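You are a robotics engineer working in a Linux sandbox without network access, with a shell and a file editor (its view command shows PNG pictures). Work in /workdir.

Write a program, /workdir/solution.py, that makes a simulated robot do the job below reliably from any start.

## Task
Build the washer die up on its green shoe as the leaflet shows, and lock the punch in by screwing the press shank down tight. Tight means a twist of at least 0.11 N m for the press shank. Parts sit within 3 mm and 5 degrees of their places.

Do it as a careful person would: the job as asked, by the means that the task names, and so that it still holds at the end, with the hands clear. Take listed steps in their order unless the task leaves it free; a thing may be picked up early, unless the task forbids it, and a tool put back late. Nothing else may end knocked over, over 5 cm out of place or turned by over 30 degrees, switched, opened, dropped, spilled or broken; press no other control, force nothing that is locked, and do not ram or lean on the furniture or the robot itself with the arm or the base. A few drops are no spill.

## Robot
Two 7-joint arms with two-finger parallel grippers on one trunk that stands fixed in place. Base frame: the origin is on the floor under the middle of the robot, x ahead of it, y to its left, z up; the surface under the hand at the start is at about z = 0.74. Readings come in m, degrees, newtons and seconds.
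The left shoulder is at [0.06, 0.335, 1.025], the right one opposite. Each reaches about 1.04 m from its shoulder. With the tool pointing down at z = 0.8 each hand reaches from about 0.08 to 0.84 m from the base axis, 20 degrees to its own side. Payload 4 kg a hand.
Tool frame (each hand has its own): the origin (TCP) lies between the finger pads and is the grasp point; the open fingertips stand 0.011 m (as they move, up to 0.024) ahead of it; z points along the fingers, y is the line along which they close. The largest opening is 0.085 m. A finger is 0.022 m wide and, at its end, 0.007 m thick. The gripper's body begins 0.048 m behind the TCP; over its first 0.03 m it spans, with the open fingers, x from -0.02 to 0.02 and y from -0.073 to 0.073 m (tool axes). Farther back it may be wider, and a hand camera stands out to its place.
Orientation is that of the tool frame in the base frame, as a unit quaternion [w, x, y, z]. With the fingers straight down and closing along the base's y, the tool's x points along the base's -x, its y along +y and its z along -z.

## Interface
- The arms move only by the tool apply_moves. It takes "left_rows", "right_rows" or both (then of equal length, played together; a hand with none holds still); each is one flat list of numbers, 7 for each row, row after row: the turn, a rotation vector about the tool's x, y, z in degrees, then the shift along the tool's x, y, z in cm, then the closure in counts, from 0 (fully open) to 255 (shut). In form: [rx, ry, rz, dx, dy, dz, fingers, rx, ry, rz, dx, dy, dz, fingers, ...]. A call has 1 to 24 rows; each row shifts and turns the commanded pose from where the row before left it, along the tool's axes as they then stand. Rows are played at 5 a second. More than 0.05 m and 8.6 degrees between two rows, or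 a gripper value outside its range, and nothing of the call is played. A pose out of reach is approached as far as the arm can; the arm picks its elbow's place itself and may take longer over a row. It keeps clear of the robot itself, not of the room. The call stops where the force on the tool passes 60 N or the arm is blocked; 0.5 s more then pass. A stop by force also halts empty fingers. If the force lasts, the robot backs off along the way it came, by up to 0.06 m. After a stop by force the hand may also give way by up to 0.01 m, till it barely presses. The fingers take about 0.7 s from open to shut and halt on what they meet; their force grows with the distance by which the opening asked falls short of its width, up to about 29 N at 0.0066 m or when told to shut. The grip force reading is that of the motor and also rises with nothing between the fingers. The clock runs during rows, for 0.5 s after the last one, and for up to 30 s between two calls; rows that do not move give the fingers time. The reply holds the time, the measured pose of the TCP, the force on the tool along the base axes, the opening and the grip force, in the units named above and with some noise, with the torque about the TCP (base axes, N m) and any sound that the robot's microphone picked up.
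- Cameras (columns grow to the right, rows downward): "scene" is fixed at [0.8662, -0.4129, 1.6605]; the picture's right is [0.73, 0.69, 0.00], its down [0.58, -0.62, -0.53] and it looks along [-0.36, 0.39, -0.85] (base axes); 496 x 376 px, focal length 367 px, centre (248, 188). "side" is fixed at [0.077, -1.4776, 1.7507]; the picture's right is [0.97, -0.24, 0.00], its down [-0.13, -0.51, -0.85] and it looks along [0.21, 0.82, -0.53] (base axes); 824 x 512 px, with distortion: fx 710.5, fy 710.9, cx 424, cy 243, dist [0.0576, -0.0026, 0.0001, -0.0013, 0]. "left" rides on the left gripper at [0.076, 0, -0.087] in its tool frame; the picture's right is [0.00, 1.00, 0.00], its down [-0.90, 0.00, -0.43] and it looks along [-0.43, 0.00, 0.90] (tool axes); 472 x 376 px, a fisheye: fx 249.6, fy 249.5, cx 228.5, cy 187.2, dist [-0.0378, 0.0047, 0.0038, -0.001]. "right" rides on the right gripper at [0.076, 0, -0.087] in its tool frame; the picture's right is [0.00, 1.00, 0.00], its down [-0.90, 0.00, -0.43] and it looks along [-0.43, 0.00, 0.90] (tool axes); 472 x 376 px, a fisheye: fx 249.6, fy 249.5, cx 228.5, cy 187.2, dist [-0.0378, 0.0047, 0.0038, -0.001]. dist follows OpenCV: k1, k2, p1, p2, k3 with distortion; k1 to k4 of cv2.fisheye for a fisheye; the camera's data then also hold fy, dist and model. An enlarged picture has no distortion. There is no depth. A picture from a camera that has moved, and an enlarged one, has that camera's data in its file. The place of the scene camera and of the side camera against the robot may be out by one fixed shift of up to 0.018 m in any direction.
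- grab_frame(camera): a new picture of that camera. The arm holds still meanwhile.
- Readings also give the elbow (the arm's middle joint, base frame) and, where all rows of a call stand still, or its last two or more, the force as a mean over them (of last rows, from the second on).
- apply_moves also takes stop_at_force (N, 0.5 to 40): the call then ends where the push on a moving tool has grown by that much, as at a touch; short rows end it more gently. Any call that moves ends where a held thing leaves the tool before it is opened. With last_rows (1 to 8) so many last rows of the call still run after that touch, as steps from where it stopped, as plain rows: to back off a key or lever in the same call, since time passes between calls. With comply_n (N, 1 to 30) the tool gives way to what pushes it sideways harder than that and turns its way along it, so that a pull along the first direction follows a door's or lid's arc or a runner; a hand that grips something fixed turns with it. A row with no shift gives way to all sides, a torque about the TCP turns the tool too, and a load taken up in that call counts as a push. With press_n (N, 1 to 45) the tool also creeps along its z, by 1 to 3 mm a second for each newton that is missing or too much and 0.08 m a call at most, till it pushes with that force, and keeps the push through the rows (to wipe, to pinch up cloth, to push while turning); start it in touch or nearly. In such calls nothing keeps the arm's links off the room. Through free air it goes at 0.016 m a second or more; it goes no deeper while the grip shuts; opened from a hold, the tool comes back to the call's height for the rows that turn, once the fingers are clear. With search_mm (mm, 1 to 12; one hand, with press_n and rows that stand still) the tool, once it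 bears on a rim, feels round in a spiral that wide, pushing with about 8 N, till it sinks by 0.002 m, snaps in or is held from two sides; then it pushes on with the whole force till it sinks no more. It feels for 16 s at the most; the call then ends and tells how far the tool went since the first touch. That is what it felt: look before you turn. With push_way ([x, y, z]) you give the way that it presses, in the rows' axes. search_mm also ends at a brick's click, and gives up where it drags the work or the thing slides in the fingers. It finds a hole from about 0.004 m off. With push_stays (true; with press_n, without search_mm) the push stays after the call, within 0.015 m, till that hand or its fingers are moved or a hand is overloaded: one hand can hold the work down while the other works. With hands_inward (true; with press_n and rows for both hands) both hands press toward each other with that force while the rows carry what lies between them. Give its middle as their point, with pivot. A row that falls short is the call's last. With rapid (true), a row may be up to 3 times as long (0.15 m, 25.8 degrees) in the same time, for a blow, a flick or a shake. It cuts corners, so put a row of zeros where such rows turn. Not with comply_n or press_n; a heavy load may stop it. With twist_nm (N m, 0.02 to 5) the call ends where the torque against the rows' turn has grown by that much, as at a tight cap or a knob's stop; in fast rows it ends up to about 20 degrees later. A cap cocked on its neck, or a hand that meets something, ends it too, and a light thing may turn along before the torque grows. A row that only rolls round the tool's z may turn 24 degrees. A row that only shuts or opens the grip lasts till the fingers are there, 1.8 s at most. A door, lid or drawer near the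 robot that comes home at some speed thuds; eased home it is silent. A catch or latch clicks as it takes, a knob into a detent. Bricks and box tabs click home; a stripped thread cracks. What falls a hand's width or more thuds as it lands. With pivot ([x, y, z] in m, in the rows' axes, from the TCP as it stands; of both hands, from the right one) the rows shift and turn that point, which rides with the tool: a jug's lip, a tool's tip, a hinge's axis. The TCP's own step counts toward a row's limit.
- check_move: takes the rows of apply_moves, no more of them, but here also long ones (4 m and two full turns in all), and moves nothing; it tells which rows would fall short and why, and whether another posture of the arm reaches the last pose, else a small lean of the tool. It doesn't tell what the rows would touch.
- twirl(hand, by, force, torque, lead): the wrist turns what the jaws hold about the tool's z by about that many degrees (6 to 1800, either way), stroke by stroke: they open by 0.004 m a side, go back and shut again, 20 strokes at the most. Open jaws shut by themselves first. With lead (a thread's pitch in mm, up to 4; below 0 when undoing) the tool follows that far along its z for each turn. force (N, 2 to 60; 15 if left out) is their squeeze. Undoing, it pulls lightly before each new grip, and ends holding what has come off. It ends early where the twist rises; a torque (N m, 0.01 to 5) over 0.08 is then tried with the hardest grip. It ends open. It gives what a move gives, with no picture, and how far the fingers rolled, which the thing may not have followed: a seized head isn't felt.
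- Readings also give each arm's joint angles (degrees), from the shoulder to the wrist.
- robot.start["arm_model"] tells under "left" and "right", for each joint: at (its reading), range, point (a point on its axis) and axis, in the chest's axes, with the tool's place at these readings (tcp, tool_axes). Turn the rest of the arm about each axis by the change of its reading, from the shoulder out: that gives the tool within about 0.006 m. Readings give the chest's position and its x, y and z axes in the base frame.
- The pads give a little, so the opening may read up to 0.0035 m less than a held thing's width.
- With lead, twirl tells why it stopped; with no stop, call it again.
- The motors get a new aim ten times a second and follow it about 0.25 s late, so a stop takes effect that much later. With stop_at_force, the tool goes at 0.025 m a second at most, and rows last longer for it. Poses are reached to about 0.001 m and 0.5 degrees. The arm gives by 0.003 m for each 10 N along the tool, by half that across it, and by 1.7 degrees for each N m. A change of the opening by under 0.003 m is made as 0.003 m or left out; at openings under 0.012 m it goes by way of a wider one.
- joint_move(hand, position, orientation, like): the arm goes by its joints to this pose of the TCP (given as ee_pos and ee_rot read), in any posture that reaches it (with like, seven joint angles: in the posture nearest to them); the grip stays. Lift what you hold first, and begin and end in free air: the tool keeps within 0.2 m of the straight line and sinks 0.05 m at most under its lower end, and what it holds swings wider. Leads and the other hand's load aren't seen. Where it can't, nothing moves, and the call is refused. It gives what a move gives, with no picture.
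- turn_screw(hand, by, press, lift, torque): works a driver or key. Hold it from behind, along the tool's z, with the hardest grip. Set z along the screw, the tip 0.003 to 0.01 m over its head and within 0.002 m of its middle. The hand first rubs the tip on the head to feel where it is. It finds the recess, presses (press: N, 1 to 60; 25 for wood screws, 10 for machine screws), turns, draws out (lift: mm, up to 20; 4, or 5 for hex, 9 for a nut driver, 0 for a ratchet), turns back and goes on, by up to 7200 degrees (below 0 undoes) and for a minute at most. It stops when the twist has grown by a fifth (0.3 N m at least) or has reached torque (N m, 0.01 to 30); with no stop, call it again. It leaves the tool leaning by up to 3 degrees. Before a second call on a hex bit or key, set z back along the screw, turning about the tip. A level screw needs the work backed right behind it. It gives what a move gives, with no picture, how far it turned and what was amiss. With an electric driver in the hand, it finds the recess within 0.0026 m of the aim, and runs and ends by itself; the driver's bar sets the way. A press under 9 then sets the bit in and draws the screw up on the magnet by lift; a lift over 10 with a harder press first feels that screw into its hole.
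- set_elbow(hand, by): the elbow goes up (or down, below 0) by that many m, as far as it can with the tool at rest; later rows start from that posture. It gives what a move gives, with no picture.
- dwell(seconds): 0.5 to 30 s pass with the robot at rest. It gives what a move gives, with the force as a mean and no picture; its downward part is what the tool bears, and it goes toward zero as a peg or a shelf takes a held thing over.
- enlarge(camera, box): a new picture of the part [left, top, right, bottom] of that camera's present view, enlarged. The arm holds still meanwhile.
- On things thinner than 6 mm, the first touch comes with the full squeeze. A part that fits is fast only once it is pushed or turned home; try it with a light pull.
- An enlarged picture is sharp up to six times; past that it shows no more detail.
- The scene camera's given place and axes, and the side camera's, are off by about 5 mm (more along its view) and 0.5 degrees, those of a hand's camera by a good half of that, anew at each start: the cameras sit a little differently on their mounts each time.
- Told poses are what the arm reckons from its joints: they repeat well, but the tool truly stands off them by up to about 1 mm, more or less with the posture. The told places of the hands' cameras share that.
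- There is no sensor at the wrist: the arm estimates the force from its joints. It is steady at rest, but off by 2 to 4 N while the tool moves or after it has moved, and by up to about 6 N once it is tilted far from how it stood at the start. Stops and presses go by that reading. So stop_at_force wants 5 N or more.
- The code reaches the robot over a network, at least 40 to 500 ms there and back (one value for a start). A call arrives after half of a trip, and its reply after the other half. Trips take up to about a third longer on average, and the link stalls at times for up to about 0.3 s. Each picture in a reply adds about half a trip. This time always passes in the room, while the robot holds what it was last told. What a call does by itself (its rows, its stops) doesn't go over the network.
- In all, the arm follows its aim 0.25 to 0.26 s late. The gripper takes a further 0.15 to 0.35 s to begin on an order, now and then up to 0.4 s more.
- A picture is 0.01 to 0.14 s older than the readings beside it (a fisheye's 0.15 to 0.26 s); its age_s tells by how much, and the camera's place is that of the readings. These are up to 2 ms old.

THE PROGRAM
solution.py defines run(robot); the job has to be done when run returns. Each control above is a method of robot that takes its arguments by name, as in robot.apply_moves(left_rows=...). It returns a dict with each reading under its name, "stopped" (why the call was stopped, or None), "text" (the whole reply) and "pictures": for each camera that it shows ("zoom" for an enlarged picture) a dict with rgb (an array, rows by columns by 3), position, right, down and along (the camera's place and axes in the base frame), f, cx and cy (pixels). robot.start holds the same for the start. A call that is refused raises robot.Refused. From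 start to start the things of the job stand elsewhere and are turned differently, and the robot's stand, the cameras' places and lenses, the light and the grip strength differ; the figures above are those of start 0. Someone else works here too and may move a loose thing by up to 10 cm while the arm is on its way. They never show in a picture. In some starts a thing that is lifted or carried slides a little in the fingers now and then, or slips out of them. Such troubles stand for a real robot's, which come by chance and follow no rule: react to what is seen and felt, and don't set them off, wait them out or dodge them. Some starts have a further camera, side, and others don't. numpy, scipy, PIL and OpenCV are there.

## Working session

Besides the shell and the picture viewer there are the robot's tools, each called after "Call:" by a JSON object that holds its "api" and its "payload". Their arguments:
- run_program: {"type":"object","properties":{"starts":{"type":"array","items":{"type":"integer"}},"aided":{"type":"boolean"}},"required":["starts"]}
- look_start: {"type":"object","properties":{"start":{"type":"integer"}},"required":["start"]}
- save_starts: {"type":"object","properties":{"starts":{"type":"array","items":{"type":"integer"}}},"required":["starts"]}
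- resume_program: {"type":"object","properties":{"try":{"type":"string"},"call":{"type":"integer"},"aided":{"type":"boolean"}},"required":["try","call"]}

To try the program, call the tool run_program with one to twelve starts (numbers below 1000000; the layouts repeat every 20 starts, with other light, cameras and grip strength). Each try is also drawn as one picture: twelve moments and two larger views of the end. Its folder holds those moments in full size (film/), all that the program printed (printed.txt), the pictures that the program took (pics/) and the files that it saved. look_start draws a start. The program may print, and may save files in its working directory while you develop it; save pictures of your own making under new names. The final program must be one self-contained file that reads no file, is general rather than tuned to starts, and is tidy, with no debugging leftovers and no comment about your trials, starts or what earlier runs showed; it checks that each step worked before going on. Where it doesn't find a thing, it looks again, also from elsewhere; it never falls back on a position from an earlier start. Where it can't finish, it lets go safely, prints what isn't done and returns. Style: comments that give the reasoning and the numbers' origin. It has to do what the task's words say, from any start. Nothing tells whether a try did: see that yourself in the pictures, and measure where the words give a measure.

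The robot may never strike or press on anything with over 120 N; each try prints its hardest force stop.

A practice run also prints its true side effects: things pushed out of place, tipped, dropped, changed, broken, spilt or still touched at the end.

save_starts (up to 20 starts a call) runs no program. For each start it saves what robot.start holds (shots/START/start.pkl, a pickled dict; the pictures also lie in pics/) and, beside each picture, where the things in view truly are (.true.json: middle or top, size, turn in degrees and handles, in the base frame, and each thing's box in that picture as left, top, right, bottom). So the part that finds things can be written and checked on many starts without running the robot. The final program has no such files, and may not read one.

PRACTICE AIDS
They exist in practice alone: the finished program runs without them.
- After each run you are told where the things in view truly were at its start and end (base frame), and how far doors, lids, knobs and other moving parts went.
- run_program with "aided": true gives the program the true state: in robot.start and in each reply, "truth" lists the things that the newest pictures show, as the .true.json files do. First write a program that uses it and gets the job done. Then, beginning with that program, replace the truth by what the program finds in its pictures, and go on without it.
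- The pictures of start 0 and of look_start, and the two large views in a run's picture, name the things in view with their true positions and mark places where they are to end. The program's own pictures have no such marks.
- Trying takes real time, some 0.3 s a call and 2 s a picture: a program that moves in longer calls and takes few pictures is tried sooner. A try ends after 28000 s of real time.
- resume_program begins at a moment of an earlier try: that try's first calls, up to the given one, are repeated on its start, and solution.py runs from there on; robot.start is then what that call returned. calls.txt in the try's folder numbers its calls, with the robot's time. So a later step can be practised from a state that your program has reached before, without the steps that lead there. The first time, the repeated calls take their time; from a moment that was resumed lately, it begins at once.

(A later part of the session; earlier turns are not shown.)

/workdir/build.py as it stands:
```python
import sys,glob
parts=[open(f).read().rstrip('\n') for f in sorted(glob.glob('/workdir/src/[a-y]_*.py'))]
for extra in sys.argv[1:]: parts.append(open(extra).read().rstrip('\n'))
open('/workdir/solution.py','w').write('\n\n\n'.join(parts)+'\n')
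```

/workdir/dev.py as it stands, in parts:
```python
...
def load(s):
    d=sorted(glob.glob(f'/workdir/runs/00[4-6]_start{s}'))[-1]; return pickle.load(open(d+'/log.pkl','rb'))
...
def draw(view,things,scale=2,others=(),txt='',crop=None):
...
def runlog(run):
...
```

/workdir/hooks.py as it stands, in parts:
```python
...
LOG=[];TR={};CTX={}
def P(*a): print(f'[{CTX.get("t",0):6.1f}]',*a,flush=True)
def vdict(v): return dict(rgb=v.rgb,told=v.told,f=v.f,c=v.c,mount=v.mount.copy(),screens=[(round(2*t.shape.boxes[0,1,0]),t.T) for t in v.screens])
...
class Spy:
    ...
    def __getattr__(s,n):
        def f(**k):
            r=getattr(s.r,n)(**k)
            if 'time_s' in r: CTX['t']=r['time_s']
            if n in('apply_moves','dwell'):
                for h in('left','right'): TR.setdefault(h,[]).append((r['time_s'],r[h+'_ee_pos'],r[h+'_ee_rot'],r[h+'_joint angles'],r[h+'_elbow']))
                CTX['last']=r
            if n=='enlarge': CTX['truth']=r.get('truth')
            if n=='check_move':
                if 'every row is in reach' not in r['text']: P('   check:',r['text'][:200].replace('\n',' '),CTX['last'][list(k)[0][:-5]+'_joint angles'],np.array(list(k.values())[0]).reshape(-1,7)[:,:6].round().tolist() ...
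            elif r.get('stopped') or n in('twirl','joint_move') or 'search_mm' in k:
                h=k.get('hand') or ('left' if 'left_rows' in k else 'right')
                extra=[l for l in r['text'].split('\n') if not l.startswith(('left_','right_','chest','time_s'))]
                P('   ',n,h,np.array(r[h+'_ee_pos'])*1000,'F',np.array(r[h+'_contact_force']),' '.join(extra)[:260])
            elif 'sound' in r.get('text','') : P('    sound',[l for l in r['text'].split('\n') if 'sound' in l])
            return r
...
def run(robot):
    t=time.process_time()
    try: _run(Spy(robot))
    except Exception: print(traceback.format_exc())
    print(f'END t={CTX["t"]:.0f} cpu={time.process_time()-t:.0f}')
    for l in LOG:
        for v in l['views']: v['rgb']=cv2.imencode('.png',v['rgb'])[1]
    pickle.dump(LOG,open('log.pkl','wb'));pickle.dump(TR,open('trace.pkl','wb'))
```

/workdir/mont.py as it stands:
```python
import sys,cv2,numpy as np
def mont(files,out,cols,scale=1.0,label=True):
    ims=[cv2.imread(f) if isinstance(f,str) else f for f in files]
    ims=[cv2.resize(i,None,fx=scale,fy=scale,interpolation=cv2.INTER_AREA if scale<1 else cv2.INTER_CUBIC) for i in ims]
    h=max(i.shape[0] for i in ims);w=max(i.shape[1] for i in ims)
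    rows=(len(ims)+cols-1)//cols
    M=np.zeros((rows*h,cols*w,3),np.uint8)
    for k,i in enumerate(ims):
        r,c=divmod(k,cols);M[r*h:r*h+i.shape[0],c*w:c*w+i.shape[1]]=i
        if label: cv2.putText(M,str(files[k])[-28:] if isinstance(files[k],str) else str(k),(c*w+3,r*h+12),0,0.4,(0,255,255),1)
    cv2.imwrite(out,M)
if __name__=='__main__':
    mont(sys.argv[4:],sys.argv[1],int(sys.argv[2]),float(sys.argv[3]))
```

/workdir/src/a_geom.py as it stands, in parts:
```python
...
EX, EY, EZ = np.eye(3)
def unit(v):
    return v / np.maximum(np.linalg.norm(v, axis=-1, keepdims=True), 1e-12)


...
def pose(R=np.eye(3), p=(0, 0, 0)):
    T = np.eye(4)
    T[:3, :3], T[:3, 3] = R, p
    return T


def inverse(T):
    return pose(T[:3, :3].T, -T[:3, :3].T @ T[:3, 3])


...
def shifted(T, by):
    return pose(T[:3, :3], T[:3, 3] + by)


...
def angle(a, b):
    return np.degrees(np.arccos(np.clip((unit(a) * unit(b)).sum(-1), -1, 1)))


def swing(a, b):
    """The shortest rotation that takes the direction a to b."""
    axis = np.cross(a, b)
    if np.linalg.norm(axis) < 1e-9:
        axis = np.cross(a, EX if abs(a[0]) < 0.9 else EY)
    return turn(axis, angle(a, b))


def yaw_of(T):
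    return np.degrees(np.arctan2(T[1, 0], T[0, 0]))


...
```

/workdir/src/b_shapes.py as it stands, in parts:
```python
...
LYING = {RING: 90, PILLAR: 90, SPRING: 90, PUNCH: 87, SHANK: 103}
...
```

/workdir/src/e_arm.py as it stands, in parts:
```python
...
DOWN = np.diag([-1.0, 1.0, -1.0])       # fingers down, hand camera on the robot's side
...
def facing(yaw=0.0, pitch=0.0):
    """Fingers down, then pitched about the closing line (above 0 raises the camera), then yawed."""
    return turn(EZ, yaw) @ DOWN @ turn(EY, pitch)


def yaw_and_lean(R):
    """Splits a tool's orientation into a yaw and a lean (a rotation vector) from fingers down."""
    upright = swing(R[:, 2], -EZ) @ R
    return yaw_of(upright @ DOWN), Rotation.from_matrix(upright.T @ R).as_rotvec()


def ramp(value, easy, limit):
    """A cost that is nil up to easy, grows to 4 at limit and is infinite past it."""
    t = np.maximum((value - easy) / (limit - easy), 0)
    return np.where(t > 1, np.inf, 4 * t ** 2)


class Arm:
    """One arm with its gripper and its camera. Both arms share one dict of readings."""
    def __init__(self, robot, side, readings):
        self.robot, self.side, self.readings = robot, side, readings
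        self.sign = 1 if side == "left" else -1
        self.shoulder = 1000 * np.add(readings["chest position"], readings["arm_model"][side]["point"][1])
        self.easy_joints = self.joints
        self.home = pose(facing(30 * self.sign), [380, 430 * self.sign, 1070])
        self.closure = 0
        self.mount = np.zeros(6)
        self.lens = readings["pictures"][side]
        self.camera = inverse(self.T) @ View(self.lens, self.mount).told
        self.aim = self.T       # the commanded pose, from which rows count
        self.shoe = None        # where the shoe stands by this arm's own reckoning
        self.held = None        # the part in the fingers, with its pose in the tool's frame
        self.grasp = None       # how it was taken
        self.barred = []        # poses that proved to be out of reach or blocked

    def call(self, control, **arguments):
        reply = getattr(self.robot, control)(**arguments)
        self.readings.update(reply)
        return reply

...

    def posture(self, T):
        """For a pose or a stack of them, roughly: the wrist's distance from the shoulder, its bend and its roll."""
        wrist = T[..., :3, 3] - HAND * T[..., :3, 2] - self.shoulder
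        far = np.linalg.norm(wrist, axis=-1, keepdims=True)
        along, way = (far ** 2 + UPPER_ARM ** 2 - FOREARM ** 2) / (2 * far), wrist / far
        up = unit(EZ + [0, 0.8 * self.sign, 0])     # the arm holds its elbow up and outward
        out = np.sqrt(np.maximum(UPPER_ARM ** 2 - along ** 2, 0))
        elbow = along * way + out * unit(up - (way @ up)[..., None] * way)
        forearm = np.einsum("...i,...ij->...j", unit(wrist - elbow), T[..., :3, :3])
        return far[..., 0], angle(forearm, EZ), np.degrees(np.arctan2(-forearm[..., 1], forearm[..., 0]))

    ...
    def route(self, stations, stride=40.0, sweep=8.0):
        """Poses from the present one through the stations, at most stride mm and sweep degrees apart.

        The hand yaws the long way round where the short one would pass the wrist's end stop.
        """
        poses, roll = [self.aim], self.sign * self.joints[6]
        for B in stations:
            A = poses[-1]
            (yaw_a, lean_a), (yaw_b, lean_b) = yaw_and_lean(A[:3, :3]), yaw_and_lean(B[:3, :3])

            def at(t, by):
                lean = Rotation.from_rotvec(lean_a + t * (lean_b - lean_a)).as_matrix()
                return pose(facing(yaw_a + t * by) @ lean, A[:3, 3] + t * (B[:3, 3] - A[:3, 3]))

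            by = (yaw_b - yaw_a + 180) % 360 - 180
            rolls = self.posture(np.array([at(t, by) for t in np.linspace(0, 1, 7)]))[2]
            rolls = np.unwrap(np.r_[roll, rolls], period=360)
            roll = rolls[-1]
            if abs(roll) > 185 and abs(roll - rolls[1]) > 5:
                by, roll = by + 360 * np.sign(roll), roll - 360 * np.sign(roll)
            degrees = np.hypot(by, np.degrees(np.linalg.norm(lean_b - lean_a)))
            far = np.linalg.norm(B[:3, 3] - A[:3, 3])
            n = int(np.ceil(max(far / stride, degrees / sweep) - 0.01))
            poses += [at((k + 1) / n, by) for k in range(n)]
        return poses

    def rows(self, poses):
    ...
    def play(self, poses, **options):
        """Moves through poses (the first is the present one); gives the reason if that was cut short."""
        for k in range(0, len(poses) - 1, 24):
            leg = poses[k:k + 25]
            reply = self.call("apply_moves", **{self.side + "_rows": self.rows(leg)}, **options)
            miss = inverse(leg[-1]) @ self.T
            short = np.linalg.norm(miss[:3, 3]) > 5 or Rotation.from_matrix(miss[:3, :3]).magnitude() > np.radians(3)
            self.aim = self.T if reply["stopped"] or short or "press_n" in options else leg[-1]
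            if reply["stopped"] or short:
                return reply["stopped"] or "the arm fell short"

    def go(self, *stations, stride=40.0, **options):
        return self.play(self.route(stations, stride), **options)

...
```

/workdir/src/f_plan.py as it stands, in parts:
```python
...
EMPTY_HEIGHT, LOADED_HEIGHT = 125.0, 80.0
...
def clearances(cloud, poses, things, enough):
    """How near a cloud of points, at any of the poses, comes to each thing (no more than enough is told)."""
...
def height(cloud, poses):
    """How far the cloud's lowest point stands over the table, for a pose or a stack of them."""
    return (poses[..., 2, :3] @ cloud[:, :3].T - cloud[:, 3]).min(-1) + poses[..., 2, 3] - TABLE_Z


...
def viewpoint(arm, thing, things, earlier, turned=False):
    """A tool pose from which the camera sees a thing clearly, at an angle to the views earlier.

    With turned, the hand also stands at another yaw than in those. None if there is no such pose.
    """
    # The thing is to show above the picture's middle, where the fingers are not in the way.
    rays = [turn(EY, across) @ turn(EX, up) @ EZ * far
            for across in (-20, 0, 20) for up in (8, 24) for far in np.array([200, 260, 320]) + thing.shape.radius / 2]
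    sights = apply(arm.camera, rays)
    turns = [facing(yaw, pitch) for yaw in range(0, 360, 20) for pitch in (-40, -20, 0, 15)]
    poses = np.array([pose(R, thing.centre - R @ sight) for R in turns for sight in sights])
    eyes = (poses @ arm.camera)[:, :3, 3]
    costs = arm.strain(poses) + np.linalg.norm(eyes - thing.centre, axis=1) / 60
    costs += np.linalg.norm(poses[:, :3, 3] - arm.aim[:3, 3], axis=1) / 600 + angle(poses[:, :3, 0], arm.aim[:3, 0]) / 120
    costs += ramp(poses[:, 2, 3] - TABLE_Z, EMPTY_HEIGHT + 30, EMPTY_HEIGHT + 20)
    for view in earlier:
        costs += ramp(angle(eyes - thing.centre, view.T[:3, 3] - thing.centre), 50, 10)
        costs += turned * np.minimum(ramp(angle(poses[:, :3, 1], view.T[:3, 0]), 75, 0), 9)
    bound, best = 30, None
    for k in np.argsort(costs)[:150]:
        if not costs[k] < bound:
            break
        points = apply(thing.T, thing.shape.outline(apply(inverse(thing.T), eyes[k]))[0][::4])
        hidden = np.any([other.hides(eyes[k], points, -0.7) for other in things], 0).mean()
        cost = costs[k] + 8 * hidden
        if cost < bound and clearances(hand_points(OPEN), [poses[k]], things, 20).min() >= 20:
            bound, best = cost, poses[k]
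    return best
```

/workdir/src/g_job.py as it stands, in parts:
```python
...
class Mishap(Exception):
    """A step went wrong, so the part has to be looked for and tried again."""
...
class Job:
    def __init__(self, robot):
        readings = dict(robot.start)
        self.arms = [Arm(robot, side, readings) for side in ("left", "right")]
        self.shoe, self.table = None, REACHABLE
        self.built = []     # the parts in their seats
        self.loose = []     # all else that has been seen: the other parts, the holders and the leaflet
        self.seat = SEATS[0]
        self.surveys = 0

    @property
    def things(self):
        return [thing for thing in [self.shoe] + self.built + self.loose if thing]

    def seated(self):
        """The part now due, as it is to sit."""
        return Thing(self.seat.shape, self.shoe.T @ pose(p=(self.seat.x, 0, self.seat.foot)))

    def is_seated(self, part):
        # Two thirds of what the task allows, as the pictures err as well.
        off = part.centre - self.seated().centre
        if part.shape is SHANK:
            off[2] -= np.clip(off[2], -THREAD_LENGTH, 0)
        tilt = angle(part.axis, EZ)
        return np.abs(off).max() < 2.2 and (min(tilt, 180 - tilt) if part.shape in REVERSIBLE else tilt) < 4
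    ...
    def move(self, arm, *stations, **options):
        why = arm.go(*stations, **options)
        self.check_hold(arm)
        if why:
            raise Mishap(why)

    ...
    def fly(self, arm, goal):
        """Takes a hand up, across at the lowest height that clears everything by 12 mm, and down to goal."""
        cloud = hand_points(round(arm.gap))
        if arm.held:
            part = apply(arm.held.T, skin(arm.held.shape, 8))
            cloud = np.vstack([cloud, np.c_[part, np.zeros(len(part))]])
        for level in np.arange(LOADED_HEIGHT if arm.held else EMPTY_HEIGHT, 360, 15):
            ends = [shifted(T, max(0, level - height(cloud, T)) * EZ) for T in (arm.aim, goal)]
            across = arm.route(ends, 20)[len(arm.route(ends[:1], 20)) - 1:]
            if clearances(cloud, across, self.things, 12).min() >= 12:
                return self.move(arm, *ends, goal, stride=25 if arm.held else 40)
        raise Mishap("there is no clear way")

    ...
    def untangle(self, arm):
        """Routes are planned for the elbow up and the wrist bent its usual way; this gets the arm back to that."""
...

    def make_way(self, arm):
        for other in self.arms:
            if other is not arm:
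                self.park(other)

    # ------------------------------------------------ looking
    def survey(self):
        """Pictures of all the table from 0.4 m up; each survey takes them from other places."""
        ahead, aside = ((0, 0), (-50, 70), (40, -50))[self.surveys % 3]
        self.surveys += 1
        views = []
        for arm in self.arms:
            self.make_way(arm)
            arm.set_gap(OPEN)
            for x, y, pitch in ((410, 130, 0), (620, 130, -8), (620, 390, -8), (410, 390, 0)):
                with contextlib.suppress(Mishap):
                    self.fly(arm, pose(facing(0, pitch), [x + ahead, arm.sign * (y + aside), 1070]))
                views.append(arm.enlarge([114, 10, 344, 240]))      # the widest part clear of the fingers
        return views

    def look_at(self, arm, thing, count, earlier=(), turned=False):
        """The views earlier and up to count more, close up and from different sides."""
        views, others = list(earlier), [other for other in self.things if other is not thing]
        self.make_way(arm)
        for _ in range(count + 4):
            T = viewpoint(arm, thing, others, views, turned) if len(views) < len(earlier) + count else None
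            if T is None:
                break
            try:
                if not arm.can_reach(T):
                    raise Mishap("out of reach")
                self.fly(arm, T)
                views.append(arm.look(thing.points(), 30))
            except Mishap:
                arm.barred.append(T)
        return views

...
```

View /workdir/v/a.png

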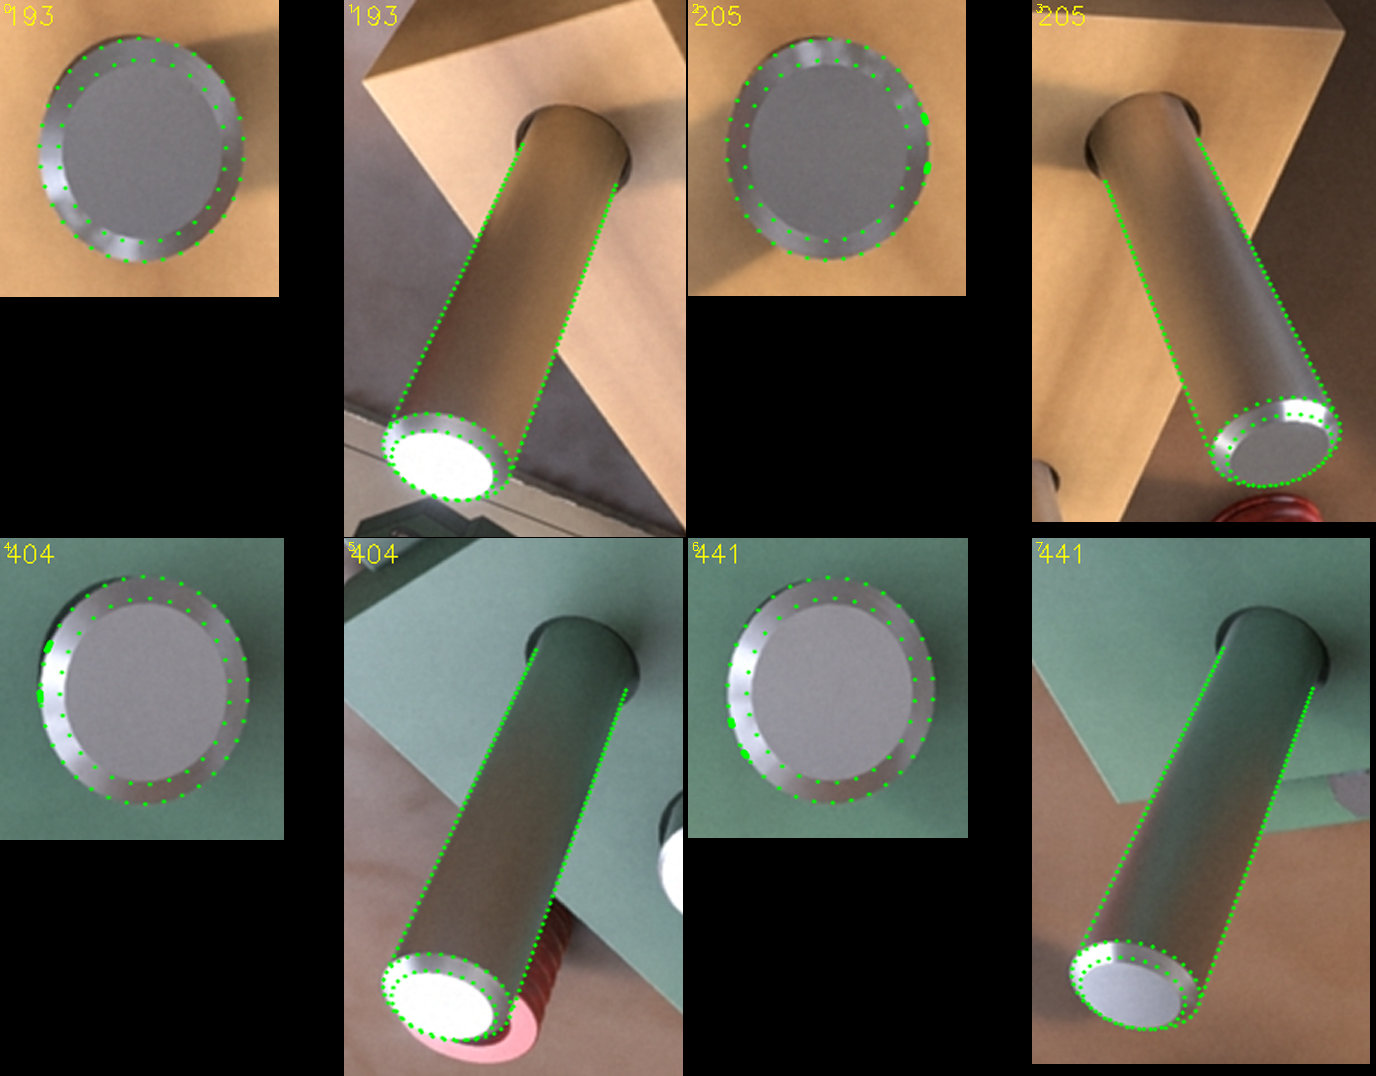

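```bash
cd /workdir; python3 - <<'EOF'
import re
def sub(f,a,b):
    s=open(f).read(); assert s.count(a)==1,(f,a,s.count(a)); open(f,'w').write(s.replace(a,b))
E='src/e_arm.py';F='src/f_plan.py';G='src/g_job.py'
sub(E,'''    """Splits a tool's orientation into a yaw and a lean (a rotation vector) from fingers down."""
    upright = swing(R[:, 2], -EZ) @ R
    return yaw_of(upright @ DOWN), Rotation.from_matrix(upright.T @ R).as_rotvec()
''','''    """Splits a tool's orientation into a yaw with the fingers down, and a lean (a rotation vector) after that."""
    lean = swing(-EZ, R[:, 2])
    return yaw_of(lean.T @ R @ DOWN), Rotation.from_matrix(lean).as_rotvec()


def glide(A, B, yaw, n):
    """n + 1 poses from A to B, yawing by so much. The lean changes evenly, so the wrist goes nearly straight."""
    (start, lean_a), (_, lean_b) = yaw_and_lean(A[:3, :3]), yaw_and_lean(B[:3, :3])
    return np.array([pose(Rotation.from_rotvec(lean_a + t * (lean_b - lean_a)).as_matrix() @ facing(start + t * yaw),
                          A[:3, 3] + t * (B[:3, 3] - A[:3, 3])) for t in np.linspace(0, 1, n + 1)])


def twist_between(A, B):
    return np.degrees(Rotation.from_matrix(A[:3, :3].T @ B[:3, :3]).magnitude())
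''')
s=open(E).read()
a=s.index("            (yaw_a, lean_a), (yaw_b, lean_b) =");b=s.index("        return poses\n")
s=s[:a]+'''            yaw = (yaw_and_lean(B[:3, :3])[0] - yaw_and_lean(A[:3, :3])[0] + 180) % 360 - 180
            rolls = np.unwrap(np.r_[roll, self.posture(glide(A, B, yaw, 8))[2]], period=360)
            roll = rolls[-1]
            if abs(roll) > 185 and abs(roll - rolls[1]) > 5:
                yaw, roll = yaw + 360 * np.sign(roll), roll - 360 * np.sign(roll)
            trial = glide(A, B, yaw, 8)
            degrees = 8 * max(map(twist_between, trial, trial[1:]))
            n = np.ceil(max(np.linalg.norm(B[:3, 3] - A[:3, 3]) / stride, degrees / sweep) - 0.01)
            poses += list(glide(A, B, yaw, int(n))[1:])
'''+s[b:]
open(E,'w').write(s)
sub(E,'''            miss = inverse(leg[-1]) @ self.T
            short = np.linalg.norm(miss[:3, 3]) > 5 or Rotation.from_matrix(miss[:3, :3]).magnitude() > np.radians(3)
''','''            short = np.linalg.norm((leg[-1] - self.T)[:3, 3]) > 5 or twist_between(leg[-1], self.T) > 3
''')
sub(E,"pose(facing(30 * self.sign), [380, 430 * self.sign, 1070])","pose(facing(45 * self.sign), [450, 470 * self.sign, 1060])")
sub(E,'''    def posture(self, T):''','''    @property
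    def tangled(self):
        """Whether the arm has strayed from its usual posture: elbow up or outward, wrist bent downward."""
        _, shoulder, swivel, _, forearm, bend, _ = self.joints
        return shoulder < 0 or not -90 < swivel < 35 or abs(forearm) > 90 or bend < 15

    def posture(self, T):''')
sub(E,"up = unit(EZ + [0, 0.8 * self.sign, 0])     # the arm holds its elbow up and outward","up = unit(EZ + [0, 0.4 * self.sign, 0])     # the arm holds its elbow up and a little outward")
sub(F,'''    for view in earlier:
        costs += ramp(angle(eyes - thing.centre, view.T[:3, 3] - thing.centre), 50, 10)
        costs += turned * np.minimum(ramp(angle(poses[:, :3, 1], view.T[:3, 0]), 75, 0), 9)
''','''    # A round part's tilt shows only from two sides of its axis, best a quarter turn apart.
    sides = np.cross(unit(eyes - thing.centre), thing.axis)
    costs += (thing.shape in LYING) * ramp(np.linalg.norm(sides, axis=1), 0.6, 0.15).clip(0, 9)
    for view in earlier:
        sight = unit(view.T[:3, 3] - thing.centre)
        costs += ramp(angle(eyes - thing.centre, sight), 50, 10)
        costs += (thing.shape in LYING) * ramp(np.abs(sides @ sight), 0.3, 0.02).clip(0, 9) / len(earlier)
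        costs += turned * ramp(angle(poses[:, :3, 1], view.T[:3, 0]), 75, 0).clip(0, 9)
''')
s=open(G).read()
a=s.index("        for level in np.arange(LOADED");b=s.index("    def make_way(self")
s=s[:a]+'''        least = LOADED_HEIGHT if arm.held else EMPTY_HEIGHT
        for level in np.arange(least, 360, 15):
            ends = [shifted(T, max(0, level - height(cloud, T)) * EZ) for T in (arm.aim, goal)]
            across = np.array(arm.route(ends, 20)[len(arm.route(ends[:1], 20)) - 1:])
            if height(cloud, across).min() > least - 10 and clearances(cloud, across, self.things, 12).min() >= 12:
                return self.move(arm, *ends, goal, stride=25 if arm.held else 40)
        raise Mishap("there is no clear way")

    def park(self, arm):
        """Takes a hand out of the way. Routes are planned for the usual posture, so the arm gets that back."""
        if np.linalg.norm(arm.aim[:3, 3] - arm.home[:3, 3]) > 20:
            with contextlib.suppress(Mishap):
                self.fly(arm, arm.home)
        if arm.tangled or np.linalg.norm(arm.aim[:3, 3] - arm.home[:3, 3]) > 20:
            arm.go(shifted(arm.aim, max(0, arm.home[2, 3] - arm.aim[2, 3]) * EZ))
            x, y, z, w = Rotation.from_matrix(arm.home[:3, :3]).as_quat()
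            with contextlib.suppress(arm.robot.Refused):
                arm.call("joint_move", hand=arm.side, position=(arm.home[:3, 3] / 1000).tolist(),
                         orientation=[w, x, y, z], like=arm.easy_joints.tolist())
            arm.aim = arm.T

'''+s[b:]
open(G,'w').write(s)
sub(G,'''        for other in self.arms:
            if other is not arm:
                self.park(other)
''','''        """Readies the arms for one of them to work."""
        for other in self.arms:
            if other is not arm or arm.tangled:
                self.park(other)
''')
sub(G,'''        self.make_way(arm)
        for _ in range(count + 4):
''','''        for _ in range(count + 4):
            self.make_way(arm)
''')
sub(G,'''            for arm in self.arms:
                self.untangle(arm)
''','')
sub(G,'''        self.surveys = 0
''','''        self.surveys = 0
        self.fallen = None  # the part that slipped, where it left the fingers
''')
H='hooks.py'
sub(H,'''def P(*a): print(f'[{CTX.get("t",0):6.1f}]',*a,flush=True)''','''LF=open('log.txt','w');_print=print;SAID=[]
def P(*a): _print(f'[{CTX.get("t",0):6.1f}]',*a,flush=True,file=LF)
def print(*a): P('>>>',*a);SAID.append(' '.join(map(str,a)))''')
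sub(H,'''    print(f'END t={CTX["t"]:.0f} cpu={time.process_time()-t:.0f}')''','''    print(f'END t={CTX["t"]:.0f} cpu={time.process_time()-t:.0f}');_print(' | '.join(s.replace('Trying again: ','')[-300:] for s in SAID))''')
sub(H,"P('   ',n,h,np.array(r[h+'_ee_pos'])*1000,'F',np.array(r[h+'_contact_force']),' '.join(extra)[:260])","P('   ',n,h,np.array(r[h+'_ee_pos'])*1000,'F',np.array(r[h+'_contact_force']),np.array(r[h+'_joint angles']).round(),' '.join(l for l in extra if 'allow a turn' not in l)[:200])")
EOF
python3 - <<'EOF'
import sys; sys.path.insert(0,'/workdir')
from dev import *
s=pickle.load(open('/workdir/shots/0/start.pkl','rb'))
TR=pickle.load(open('/workdir/runs/018_start0/trace.pkl','rb'))
for h in ('left','right'):
    a=Arm(None,h,dict(s)); e=[]
    for t,p,q,j,el in TR[h]:
        if t>820: break
        T=pose(Rotation.from_quat([*q[1:],q[0]]).as_matrix(),np.array(p)*1000)
        f,b,r=a.posture(T); e.append((b-j[5],(r-a.sign*j[6]+180)%360-180))
    e=np.unique(np.round(e),axis=0); print(h,e.mean(0),e.std(0),np.abs(e).max(0), a.posture(a.home))
    ps=a.route([pose(facing(100,-50),[500,100,900]),pose(facing(-120,60),[500,-100,900]),a.home])
    print(len(ps),max(map(twist_between,ps,ps[1:])),np.abs(ps[-1]-a.home).max())
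EOF
python3 build.py hooks.py
```

```text
left [-0.03 -5.62] [ 3.55 10.36] [ 9. 25.] (array(537.87), np.float64(82.84976852169751), np.float64(131.61582955039293))
61 7.987437258359049 2.220446049250313e-16
right [ 1.53 10.5 ] [ 3.29 13.24] [ 7. 34.] (array(538.98), np.float64(82.89833192885025), np.float64(-131.69589427823593))
67 8.002356034820611 1.1102230246251565e-16
```

Call:
{"api": "run_program", "payload": {"starts": [1,2,3,4], "aided": true}}

```text
start 1: the program ran to its end; ended at 701 s after 326 calls; force stops 0; side effects: none; picture: runs/019_start1/film.png
truly, at the start (base frame, m): guide pillar middle [0.705, 0.317, 0.801], turned -92.0 degrees; die spring middle [0.396, 0.194, 0.756], turned -88.0 degrees; guide pillar middle [0.701, 0.229, 0.801], turned -92.0 degrees; die spring middle [0.445, 0.174, 0.756], turned -115.0 degrees; die ring middle [0.599, 0.394, 0.75], turned 100.0 degrees; stripper plate middle [0.507, -0.181, 0.768], turned -88.0 degrees; punch plate middle [0.579, -0.179, 0.774], turned -88.0 degrees; piercing punch middle [0.66, 0.011, 0.774], turned 117.0 degrees; press shank middle [0.727, -0.24, 0.758], turned -91.0 degrees; plate holder middle [0.579, -0.179, 0.762], turned -88.0 degrees; pillar holder middle [0.637, 0.276, 0.76], turned -92.0 degrees
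truly, at the end (base frame, m): guide pillar middle [0.633, 0.151, 0.754], turned -56.0 degrees; die spring middle [0.396, 0.194, 0.756], turned -88.0 degrees; guide pillar middle [0.575, 0.004, 0.796], turned -119.0 degrees; die spring middle [0.445, 0.174, 0.756], turned -115.0 degrees; die ring middle [0.575, 0.051, 0.767], turned -21.0 degrees; stripper plate middle [0.507, -0.181, 0.768], turned -88.0 degrees; punch plate middle [0.579, -0.179, 0.774], turned -88.0 degrees; piercing punch middle [0.66, 0.011, 0.774], turned 117.0 degrees; press shank middle [0.727, -0.24, 0.758], turned -91.0 degrees; pillar holder middle [0.639, 0.284, 0.76], turned -93.0 degrees
the part slipped out of the fingers. | there is no way to take hold of the guide pillar. | there is no way to take hold of the guide pillar. | there is no way to take hold of the guide pillar. | there is no way to take hold of the guide pillar. | there is no way to take hold of the guide pillar. | there is no way to take hold of the guide pillar. | there is no way to take hold of the guide pillar. | there is no way to take hold of the guide pillar. | there is no way to take hold of the guide pillar. | Stopped, as the guide pillar could not be fitted. Not done: fitting the guide pillar, fitting the stripper plate, fitting the die spring, fitting the die spring, fitting the punch plate, fitting the piercing punch, fitting the press shank, tightening the press shank. | END t=701 cpu=290

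start 2: the program ran to its end; ended at 946 s after 518 calls; force stops 0; side effects: none; picture: runs/019_start2/film.png
truly, at the start (base frame, m): guide pillar middle [0.664, 0.187, 0.801], turned -111.0 degrees; die spring middle [0.434, 0.199, 0.756], turned 133.0 degrees; guide pillar middle [0.633, 0.105, 0.801], turned -111.0 degrees; die spring middle [0.546, 0.167, 0.77], turned 107.0 degrees; die ring middle [0.608, 0.042, 0.75], turned 152.0 degrees; stripper plate middle [0.432, -0.34, 0.768], turned -81.0 degrees; punch plate middle [0.503, -0.329, 0.774], turned -81.0 degrees; piercing punch middle [0.652, -0.246, 0.774], turned -127.0 degrees; press shank middle [0.738, -0.335, 0.758], turned 22.0 degrees; plate holder middle [0.503, -0.329, 0.762], turned -81.0 degrees; pillar holder middle [0.586, 0.169, 0.76], turned -111.0 degrees
truly, at the end (base frame, m): guide pillar middle [0.575, -0.054, 0.796], turned -129.0 degrees; die spring middle [0.575, -0.053, 0.803], turned 139.0 degrees; guide pillar middle [0.575, -0.146, 0.796], turned 169.0 degrees; die spring middle [0.576, -0.146, 0.803], turned 40.0 degrees; die ring middle [0.575, -0.1, 0.767], turned -177.0 degrees; stripper plate middle [0.575, -0.099, 0.782], turned -89.0 degrees; punch plate middle [0.575, -0.1, 0.83], turned -90.0 degrees; piercing punch middle [0.575, -0.1, 0.818], turned 30.0 degrees; press shank middle [0.575, -0.1, 0.856], turned -101.0 degrees; plate holder middle [0.503, -0.329, 0.762], turned -81.0 degrees; red t-shirt middle [0.604, 0.776, 0.781], its own corners (two of the hem, then the upper outer ends) [[0.469, 0.82, 0.742], [0.605, 0.794, 0.741], [0.519, 0.7, 0.743], [0.535, 0.855, 0.741]], the middle of its top edge [0.744, 0.767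, 0.749], 13% lying open
the fingers shut to 0 mm on a part 36 mm wide. | The washer die is built up and its press shank is tight. | END t=946 cpu=100

start 3: the program ran to its end; ended at 1347 s after 661 calls; force stops 0; side effects: none; picture: runs/019_start3/film.png
truly, at the start (base frame, m): guide pillar middle [0.449, 0.233, 0.801], turned -77.0 degrees; die spring middle [0.324, -0.004, 0.756], turned 116.0 degrees; guide pillar middle [0.468, 0.147, 0.801], turned -77.0 degrees; die spring middle [0.517, 0.126, 0.756], turned -173.0 degrees; die ring middle [0.564, 0.277, 0.75], turned 53.0 degrees; stripper plate middle [0.307, -0.251, 0.768], turned -109.0 degrees; punch plate middle [0.375, -0.275, 0.774], turned -109.0 degrees; piercing punch middle [0.565, -0.149, 0.774], turned 90.0 degrees; press shank middle [0.523, -0.266, 0.758], turned -14.0 degrees; washer die leaflet middle [0.716, 0.156, 0.873], turned -88.0 degrees; pillar holder middle [0.394, 0.175, 0.76], turned -77.0 degrees; plate holder middle [0.375, -0.275, 0.762], turned -109.0 degrees
truly, at the end (base frame, m): guide pillar middle [0.425, -0.004, 0.796], turned 90.0 degrees; die spring middle [0.424, -0.096, 0.803], turned -150.0 degrees; guide pillar middle [0.424, -0.096, 0.796], turned -90.0 degrees; die spring middle [0.425, -0.004, 0.803], turned -152.0 degrees; die ring middle [0.425, -0.05, 0.767], turned 179.0 degrees; stripper plate middle [0.425, -0.05, 0.782], turned -90.0 degrees; punch plate middle [0.425, -0.05, 0.83], turned -91.0 degrees; piercing punch middle [0.424, -0.05, 0.818], turned 89.0 degrees; press shank middle [0.425, -0.05, 0.856], turned -128.0 degrees; plate holder middle [0.375, -0.275, 0.762], turned -109.0 degrees; pillar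 holder middle [0.394, 0.175, 0.76], turned -77.0 degrees
the part slipped out of the fingers. | the part slipped out of the fingers. | the piercing punch is no longer where it was. | the part slipped out of the fingers. | the fingers shut to 20 mm on a part 18 mm wide. | Stopped, as the press shank could not be screwed down tight. Not done: fitting the press shank, tightening the press shank. | END t=1346 cpu=124

start 4: the program ran to its end; ended at 1063 s after 467 calls; force stops 0; side effects: none; picture: runs/019_start4/film.png
truly, at the start (base frame, m): guide pillar middle [0.494, 0.229, 0.801], turned -82.0 degrees; die spring middle [0.686, 0.215, 0.756], turned 115.0 degrees; guide pillar middle [0.507, 0.142, 0.801], turned -82.0 degrees; die spring middle [0.644, -0.026, 0.756], turned -73.0 degrees; die ring middle [0.343, 0.083, 0.75], turned 159.0 degrees; stripper plate middle [0.45, -0.244, 0.768], turned -85.0 degrees; punch plate middle [0.522, -0.238, 0.774], turned -85.0 degrees; piercing punch middle [0.639, -0.102, 0.774], turned -101.0 degrees; press shank middle [0.659, -0.264, 0.765], turned 13.0 degrees; pillar holder middle [0.435, 0.176, 0.76], turned -82.0 degrees; plate holder middle [0.522, -0.238, 0.762], turned -85.0 degrees; washer die leaflet middle [0.863, 0.173, 0.873], turned -91.0 degrees
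truly, at the end (base frame, m): guide pillar middle [0.524, 0.046, 0.796], turned -39.0 degrees; die spring middle [0.524, 0.046, 0.803], turned -131.0 degrees; guide pillar middle [0.526, -0.046, 0.796], turned -90.0 degrees; die spring middle [0.525, -0.045, 0.803], turned -122.0 degrees; die ring middle [0.525, 0.0, 0.767], turned 60.0 degrees; stripper plate middle [0.525, 0.0, 0.782], turned -89.0 degrees; punch plate middle [0.525, 0.0, 0.83], turned -88.0 degrees; piercing punch middle [0.525, 0.0, 0.818], turned -8.0 degrees; press shank middle [0.525, 0.0, 0.856], turned 46.0 degrees; plate holder middle [0.522, -0.238, 0.762], turned -85.0 degrees; pillar holder middle [0.435, 0.176, 0.76], turned -82.0 degrees
The washer die is built up and its press shank is tight. | END t=1063 cpu=93
```

```bash
cd /workdir; cut -c1-230 runs/019_start1/log.txt | sed -n 1,200p | grep -v overview | head -60; echo; tail -22 runs/019_start3/log.txt | cut -c1-230
```

```text
[   0.0] SURVEY
[  71.4] calib(5) [575.3  50.  740.5] yaw 90.02 score 0.66 mount [-0.7  0.5 -5.1] [ 0.1 -0.1  0. ]
[ 109.2] calib(5) [575.2  49.9 738.4] yaw 90.16 score 0.70 mount [-0.7 -0.1  0.2] [-0.3 -0.1  0.1]
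[ 141.3]   close(2) die spring at [395.6 193.7 754.8] tilt 0.8 score 0.77 err [-0.4 -0.3 -1.2] true tilt 0 from [396.6 193.8 754.2] 0s
[ 149.3]   close(2) die spring at [444.9 173.7 754.7] tilt 0.5 score 0.76 err [-0.1 -0.3 -1.3] true tilt 0 from [445.2 173.8 754.7] 0s
[ 170.9]   close(2) piercing punch at [660.1  10.7 773.3] tilt 0.2 score 0.72 err [ 0.1 -0.3 -0.7] true tilt 0 from [660.2  11.2 774.2] 1s
[ 193.0]   close(2) guide pillar at [700.7 229.  799.5] tilt 0.1 score 0.76 err [-0.3 -0.  -1.5] true tilt 0 from [700.8 229.7 799.3] 1s
[ 206.7]   close(2) guide pillar at [704.6 316.8 799.3] tilt 0.1 score 0.77 err [-0.4 -0.2 -1.7] true tilt 0 from [704.4 317.3 799.5] 1s
[ 221.5]     joint_move left [ 450.1  470.1 1060.8] F [-0.1  0.2 -0.4] [-57.  23. -55.  85.  19.  82. 137.] 
[ 235.0]   close(2) press shank at [ 726.9 -240.2  758. ] tilt 103.1 score 0.60 err [-0.1 -0.2  0. ] true tilt 103 from [ 727.  -240.5  757.6] 1s
[ 255.6]   close(2) die ring at [599. 394. 749.] tilt 0.3 score 0.74 err [-0. -0. -1.] true tilt 0 from [599.1 394.7 749. ] 1s
[ 255.6] PLAN die ring left final=True pitch 0 w 30 cost 2.2 pick [598.9 393.9 773.4] lean 0 [547.  50. -53.] place [575.2  49.9 789.8] lean 0 [596.  57.  39.] 1s
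[ 264.6]   hover d [-0.   0.1  0.1] die ring at [598.9 394.1 749.1] tilt 0.1 score 0.67 err [-0.1  0.1 -0.9] true tilt 0
[ 271.9]   picked gap 29.7 joints [-11.  46.  -7.  84.   6.  51. -36.]
[ 277.8]   inhand d [-0.2  0.5 -0.5] ang [ 0.1 -0.5  0. ] die ring at [576.2  51.2 797.6] tilt 0.8 score 0.74 err [ 0.2 -0.8 -1.4] true tilt 1
[ 282.2]     apply_moves left [575.7  49.9 796.4] F [-1.4 -1.3  2.3] [ 12.  57. -34.  72.  33.  60.  33.] stopped in row 7 (left hand): the force on the tool changed by as much as was asked; the commanded pose now lies on the row'
[ 284.8]     apply_moves left [575.4  49.8 789.8] F [-0.3 -0.7  2.6] [ 12.  57. -34.  73.  33.  59.  33.] the left tool went since the first touch: [-0.0005, 0.0001, -0.0066] stopped in row 3 (left hand): it sank and bears again, 
[ 284.8]   let go: foot [575.   49.8 755.9] F [-0.3 -0.7  2.6] joints [ 12.  57. -34.  73.  33.  59.  33.]
[ 296.6]   close(2) die ring at [575.   50.2 766.2] tilt 0.1 score 0.81 err [ 0.  -0.8 -0.8] true tilt 0 from [575.2  49.9 765.4] 1s
[ 296.6] PLAN guide pillar left final=True pitch 0 w 16 cost 0.0 pick [700.7 229.1 847.6] lean 0 [665.  74.  53.] place [575.4   3.9 842.6] lean 0 [628.  67.  62.] 0s
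[ 303.4]   hover d [ 0.2  0.1 -0.2] guide pillar at [700.9 229.  799.3] tilt 0.1 score 0.65 err [-0.1 -0.  -1.7] true tilt 0
[ 310.3]   picked gap 16.1 joints [ -2.  59. -34.  48.  29.  80.  51.]
[ 315.3]   inhand d [-0.5  0.4  1.7] ang [-0.2  1.2  0. ] guide pillar at [576.3   4.4 837.9] tilt 1.3 score 0.73 err [ 0.3  0.4 -2.1] true tilt 1
[ 322.4]     apply_moves left [575.8   3.  843.1] F [ 0.1 -0.3  2.8] [ 17.  57. -38.  63.  34.  71.  53.] stopped in row 19 (left hand): the force on the tool changed by as much as was asked; the commanded pose now lies on the row
[ 322.4]   let go: foot [575.5   4.5 742.3] F [ 0.1 -0.3  2.8] joints [ 17.  57. -38.  63.  34.  71.  53.]
[ 332.3]   close(2) guide pillar at [574.7   3.7 795. ] tilt 0.0 score 0.77 err [-0.3 -0.3 -1. ] true tilt 0 from [575.4   3.9 794.4] 1s
[ 332.3] PLAN guide pillar left final=True pitch 0 w 16 cost 0.0 pick [704.6 316.9 847.5] lean 0 [661.  73. -18.] place [575.1  95.9 842.6] lean 0 [584.  61.  65.] 0s
[ 340.6]   hover d [-0.1  0.4 -0.1] guide pillar at [704.6 317.1 799.2] tilt 0.1 score 0.68 err [-0.4  0.1 -1.8] true tilt 0
[ 347.6]   picked gap 16.1 joints [ -4.  55. -15.  49.  13.  77. -12.]
[ 351.2]     apply_moves left [588.8 119.2 919.2] F [0.  0.3 0.8] [  4.  46. -38.  69.  28.  73.  54.] stopped in row 15 (left hand): the held thing left the tool; the commanded pose is now the measured one
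[ 351.2] >>> Trying again: the part slipped out of the fingers.
[ 360.4]   close(2) guide pillar at [612.7 141.1 753.1] tilt 92.0 score 0.27 err [-20.3  -9.9  -0.9] true tilt 83 from [588.9 119.3 791. ] 1s
[ 367.2]   close(4) guide pillar at [612.9 140.9 752.8] tilt 93.0 score 0.27 err [-20.1 -10.1  -1.2] true tilt 83 from [588.9 119.3 791. ] 2s
[ 367.2] SURVEY
[ 429.6]   close(2) guide pillar at [722.2 263.3 781.6] tilt 89.5 score 0.34 err [ 89.2 112.3  27.6] true tilt 83 from [741.3 264.9 750.2] 1s
[ 429.6] >>> Trying again: there is no way to take hold of the guide pillar.
[ 462.3]   close(2) guide pillar at [723.1 263.8 775.5] tilt 90.1 score 0.56 err [ 90.1 112.8  21.5] true tilt 83 from [722.2 263.3 781.6] 1s
[ 462.3] >>> Trying again: there is no way to take hold of the guide pillar.
[ 491.7]   close(2) guide pillar at [723.5 264.2 774. ] tilt 89.3 score 0.55 err [ 90.5 113.2  20. ] true tilt 83 from [723.1 263.8 775.5] 1s
[ 491.7] >>> Trying again: there is no way to take hold of the guide pillar.
[ 521.1]   close(2) guide pillar at [722.7 263.5 776.7] tilt 89.6 score 0.55 err [ 89.7 112.5  22.7] true tilt 83 from [723.5 264.2 774. ] 1s
[ 521.1] >>> Trying again: there is no way to take hold of the guide pillar.
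[ 551.8]   close(2) guide pillar at [722.4 263.7 778.1] tilt 89.9 score 0.47 err [ 89.4 112.7  24.1] true tilt 83 from [722.7 263.5 776.7] 1s
[ 551.8] >>> Trying again: there is no way to take hold of the guide pillar.
[ 579.2]   close(2) guide pillar at [722.8 264.6 779. ] tilt 89.9 score 0.38 err [ 89.8 113.6  25. ] true tilt 83 from [722.4 263.7 778.1] 1s
[ 579.2] >>> Trying again: there is no way to take hold of the guide pillar.
[ 608.0]   close(2) guide pillar at [722.8 264.5 778.6] tilt 89.9 score 0.38 err [ 89.8 113.5  24.6] true tilt 83 from [722.8 264.6 779. ] 1s
[ 608.0] >>> Trying again: there is no way to take hold of the guide pillar.
[ 637.0]   close(2) guide pillar at [722.9 265.  779.5] tilt 90.0 score 0.39 err [ 89.9 114.   25.5] true tilt 83 from [722.8 264.5 778.6] 1s
[ 637.0] >>> Trying again: there is no way to take hold of the guide pillar.
[ 666.4]   close(2) guide pillar at [722.9 265.  779.7] tilt 89.9 score 0.38 err [ 89.9 114.   25.7] true tilt 83 from [722.9 265.  779.5] 1s
[ 666.4] >>> Trying again: there is no way to take hold of the guide pillar.
[ 693.8]   close(2) guide pillar at [724.  278.4 747.7] tilt 91.5 score 0.58 err [ 91.  127.4  -6.3] true tilt 83 from [722.9 265.  779.7] 1s
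[ 693.8] >>> Stopped, as the guide pillar could not be fitted. Not done: fitting the guide pillar, fitting the stripper plate, fitting the die spring, fitting the die spring, fitting the punch plate, fitting the piercing punch, fi
[ 701.1] >>> END t=701 cpu=290

[1078.5]     apply_moves right [ 607.8 -218.8  769. ] F [ 1.1 -1.9  3.8] [-33.  87. -56.  57.   3.  75. 113.] stopped in row 8 (right hand): the force on the tool changed by as much as was asked; the commanded pose now lies on the
[1078.5]   let go: foot [ 602.5 -203.2  741.2] F [ 1.1 -1.9  3.8] joints [-33.  87. -56.  57.   3.  75. 113.]
[1091.9]   close(2) press shank at [ 603.1 -203.   765.8] tilt 0.5 score 0.68 err [-0.9 -0.   0.8] true tilt 0 from [ 602.  -203.6  765. ] 1s
[1091.9] PLAN press shank right final=True pitch 0 w 35.6 cost 0.0 pick [ 603.  -203.   777.6] lean 0 [561.  52.  42.] place [426.  -49.6 872.7] lean 0 [491.  53. 108.] 0s
[1101.1]   hover d [0.4 0.6 0. ] press shank at [ 603.7 -202.4  765.8] tilt 0.3 score 0.67 err [-0.3  0.6  0.8] true tilt 0
[1109.7]   picked gap 35.2 joints [  6.  48. -13.  79.  12.  55. -30.]
[1114.4]   inhand d [ 0.  -0.  -0.9] ang [ 0.2 -0.3 -0. ] press shank at [425.9 -48.4 902.5] tilt 0.2 score 0.66 err [-0.1  0.6  1.5] true tilt 1
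[1121.8]     apply_moves right [425.5 -49.1 874.3] F [ 0.9 -2.4 -1.5] [ 34.  32.  -5.  98.   3.  51. -92.] stopped in row 15 (right hand): the force on the tool changed by as much as was asked; the commanded pose now lies on the r
[1121.8]   let go: foot [425.4 -49.1 838.4] F [ 0.9 -2.4 -1.5] joints [ 34.  32.  -5.  98.   3.  51. -92.]
[1133.0]   close(2) press shank at [425.1 -49.5 862.3] tilt 0.3 score 0.60 err [-0.9  0.5  0.3] true tilt 0 from [426.  -49.6 860.9] 1s
[1203.9]     twirl right [425.  -49.4 870.9] F [ 1.2 -1.   1.5] [ 50.  33.  18.  98. -12.  52. -77.] fingers rolled: 720.0 strokes: 6
[1266.5]     twirl right [425.  -48.5 865.3] F [-0.1 -2.2  0.4] [ 50.  34.  19.  98. -13.  52. -78.] fingers rolled: 720.0 strokes: 6
[1266.5]   let go: foot None F [-0.1 -2.2  0.4] joints [ 50.  34.  19.  98. -13.  52. -78.]
[1277.3]   close(2) press shank at [424.3 -48.7 856.7] tilt 0.3 score 0.67 err [-0.7  0.3  0.7] true tilt 0 from [426.  -49.6 860.9] 0s
[1299.5]     twirl right [424.3 -49.3 870.1] F [ 1.2 -1.6  1.6] [ 27.  33. -16.  98.  11.  51.  49.] fingers rolled: 2.0 strokes: 2 stopped: the twist at the wrist rose to the torque asked for
[1299.5]   let go: foot None F [ 1.2 -1.6  1.6] joints [ 27.  33. -16.  98.  11.  51.  49.]
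[1310.9]   close(2) press shank at [423.4 -49.5 857. ] tilt 0.5 score 0.68 err [-1.6  0.5  1. ] true tilt 0 from [426.  -49.6 856.7] 0s
[1330.3]     twirl right [424.5 -50.2 871.2] F [ 2.  -1.6  2.3] [ 27.  33. -16.  98.  11.  51.  49.] fingers rolled: 2.0 strokes: 2 stopped: the twist at the wrist rose to the torque asked for
[1330.3]   let go: foot None F [ 2.  -1.6  2.3] joints [ 27.  33. -16.  98.  11.  51.  49.]
[1341.8]   close(2) press shank at [423.2 -50.1 857.1] tilt 0.4 score 0.67 err [-1.8 -0.1  1.1] true tilt 0 from [426.  -49.6 857. ] 0s
[1341.8] >>> Stopped, as the press shank could not be screwed down tight. Not done: fitting the press shank, tightening the press shank.
[1346.4] >>> END t=1346 cpu=124
```

```bash
cd /workdir; grep overview runs/019_start1/log.txt | tail -4; cat > t17.py <<'EOF'
from dev import *
L=runlog('019_start1')
ims=[]
for l in L:
    if l['tag']=='close' and 360<l['t']<465 and l['t']!=360.4:
        r=l['r'][0]
        for v in l['views']: ims.append(cv2.resize(draw(v,[r],1,l['known'],f"{l['t']:.0f}"),(380,380)))
mont(ims,'v/a.png',4,1,False)
EOF
python3 t17.py
```

```text
[ 206.7]  overview press shank: [ 727. -241.  758.] 0.24 [885. 403. 757.] 0.20 [874. 364. 757.] 0.19 3s
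[ 235.0]  overview die ring: [599. 395. 749.] 0.73 [823. 145. 756.] 0.49 [823. 169. 756.] 0.47 6s
[ 407.8]  overview leaflet: [902. 275. 870.] 0.61 [911. 215. 872.] 0.41 2s
[ 407.8]  overview guide pillar: [741. 265. 750.] 0.43 [715. 265. 788.] 0.40 [638. 146. 749.] 0.40 7s
```

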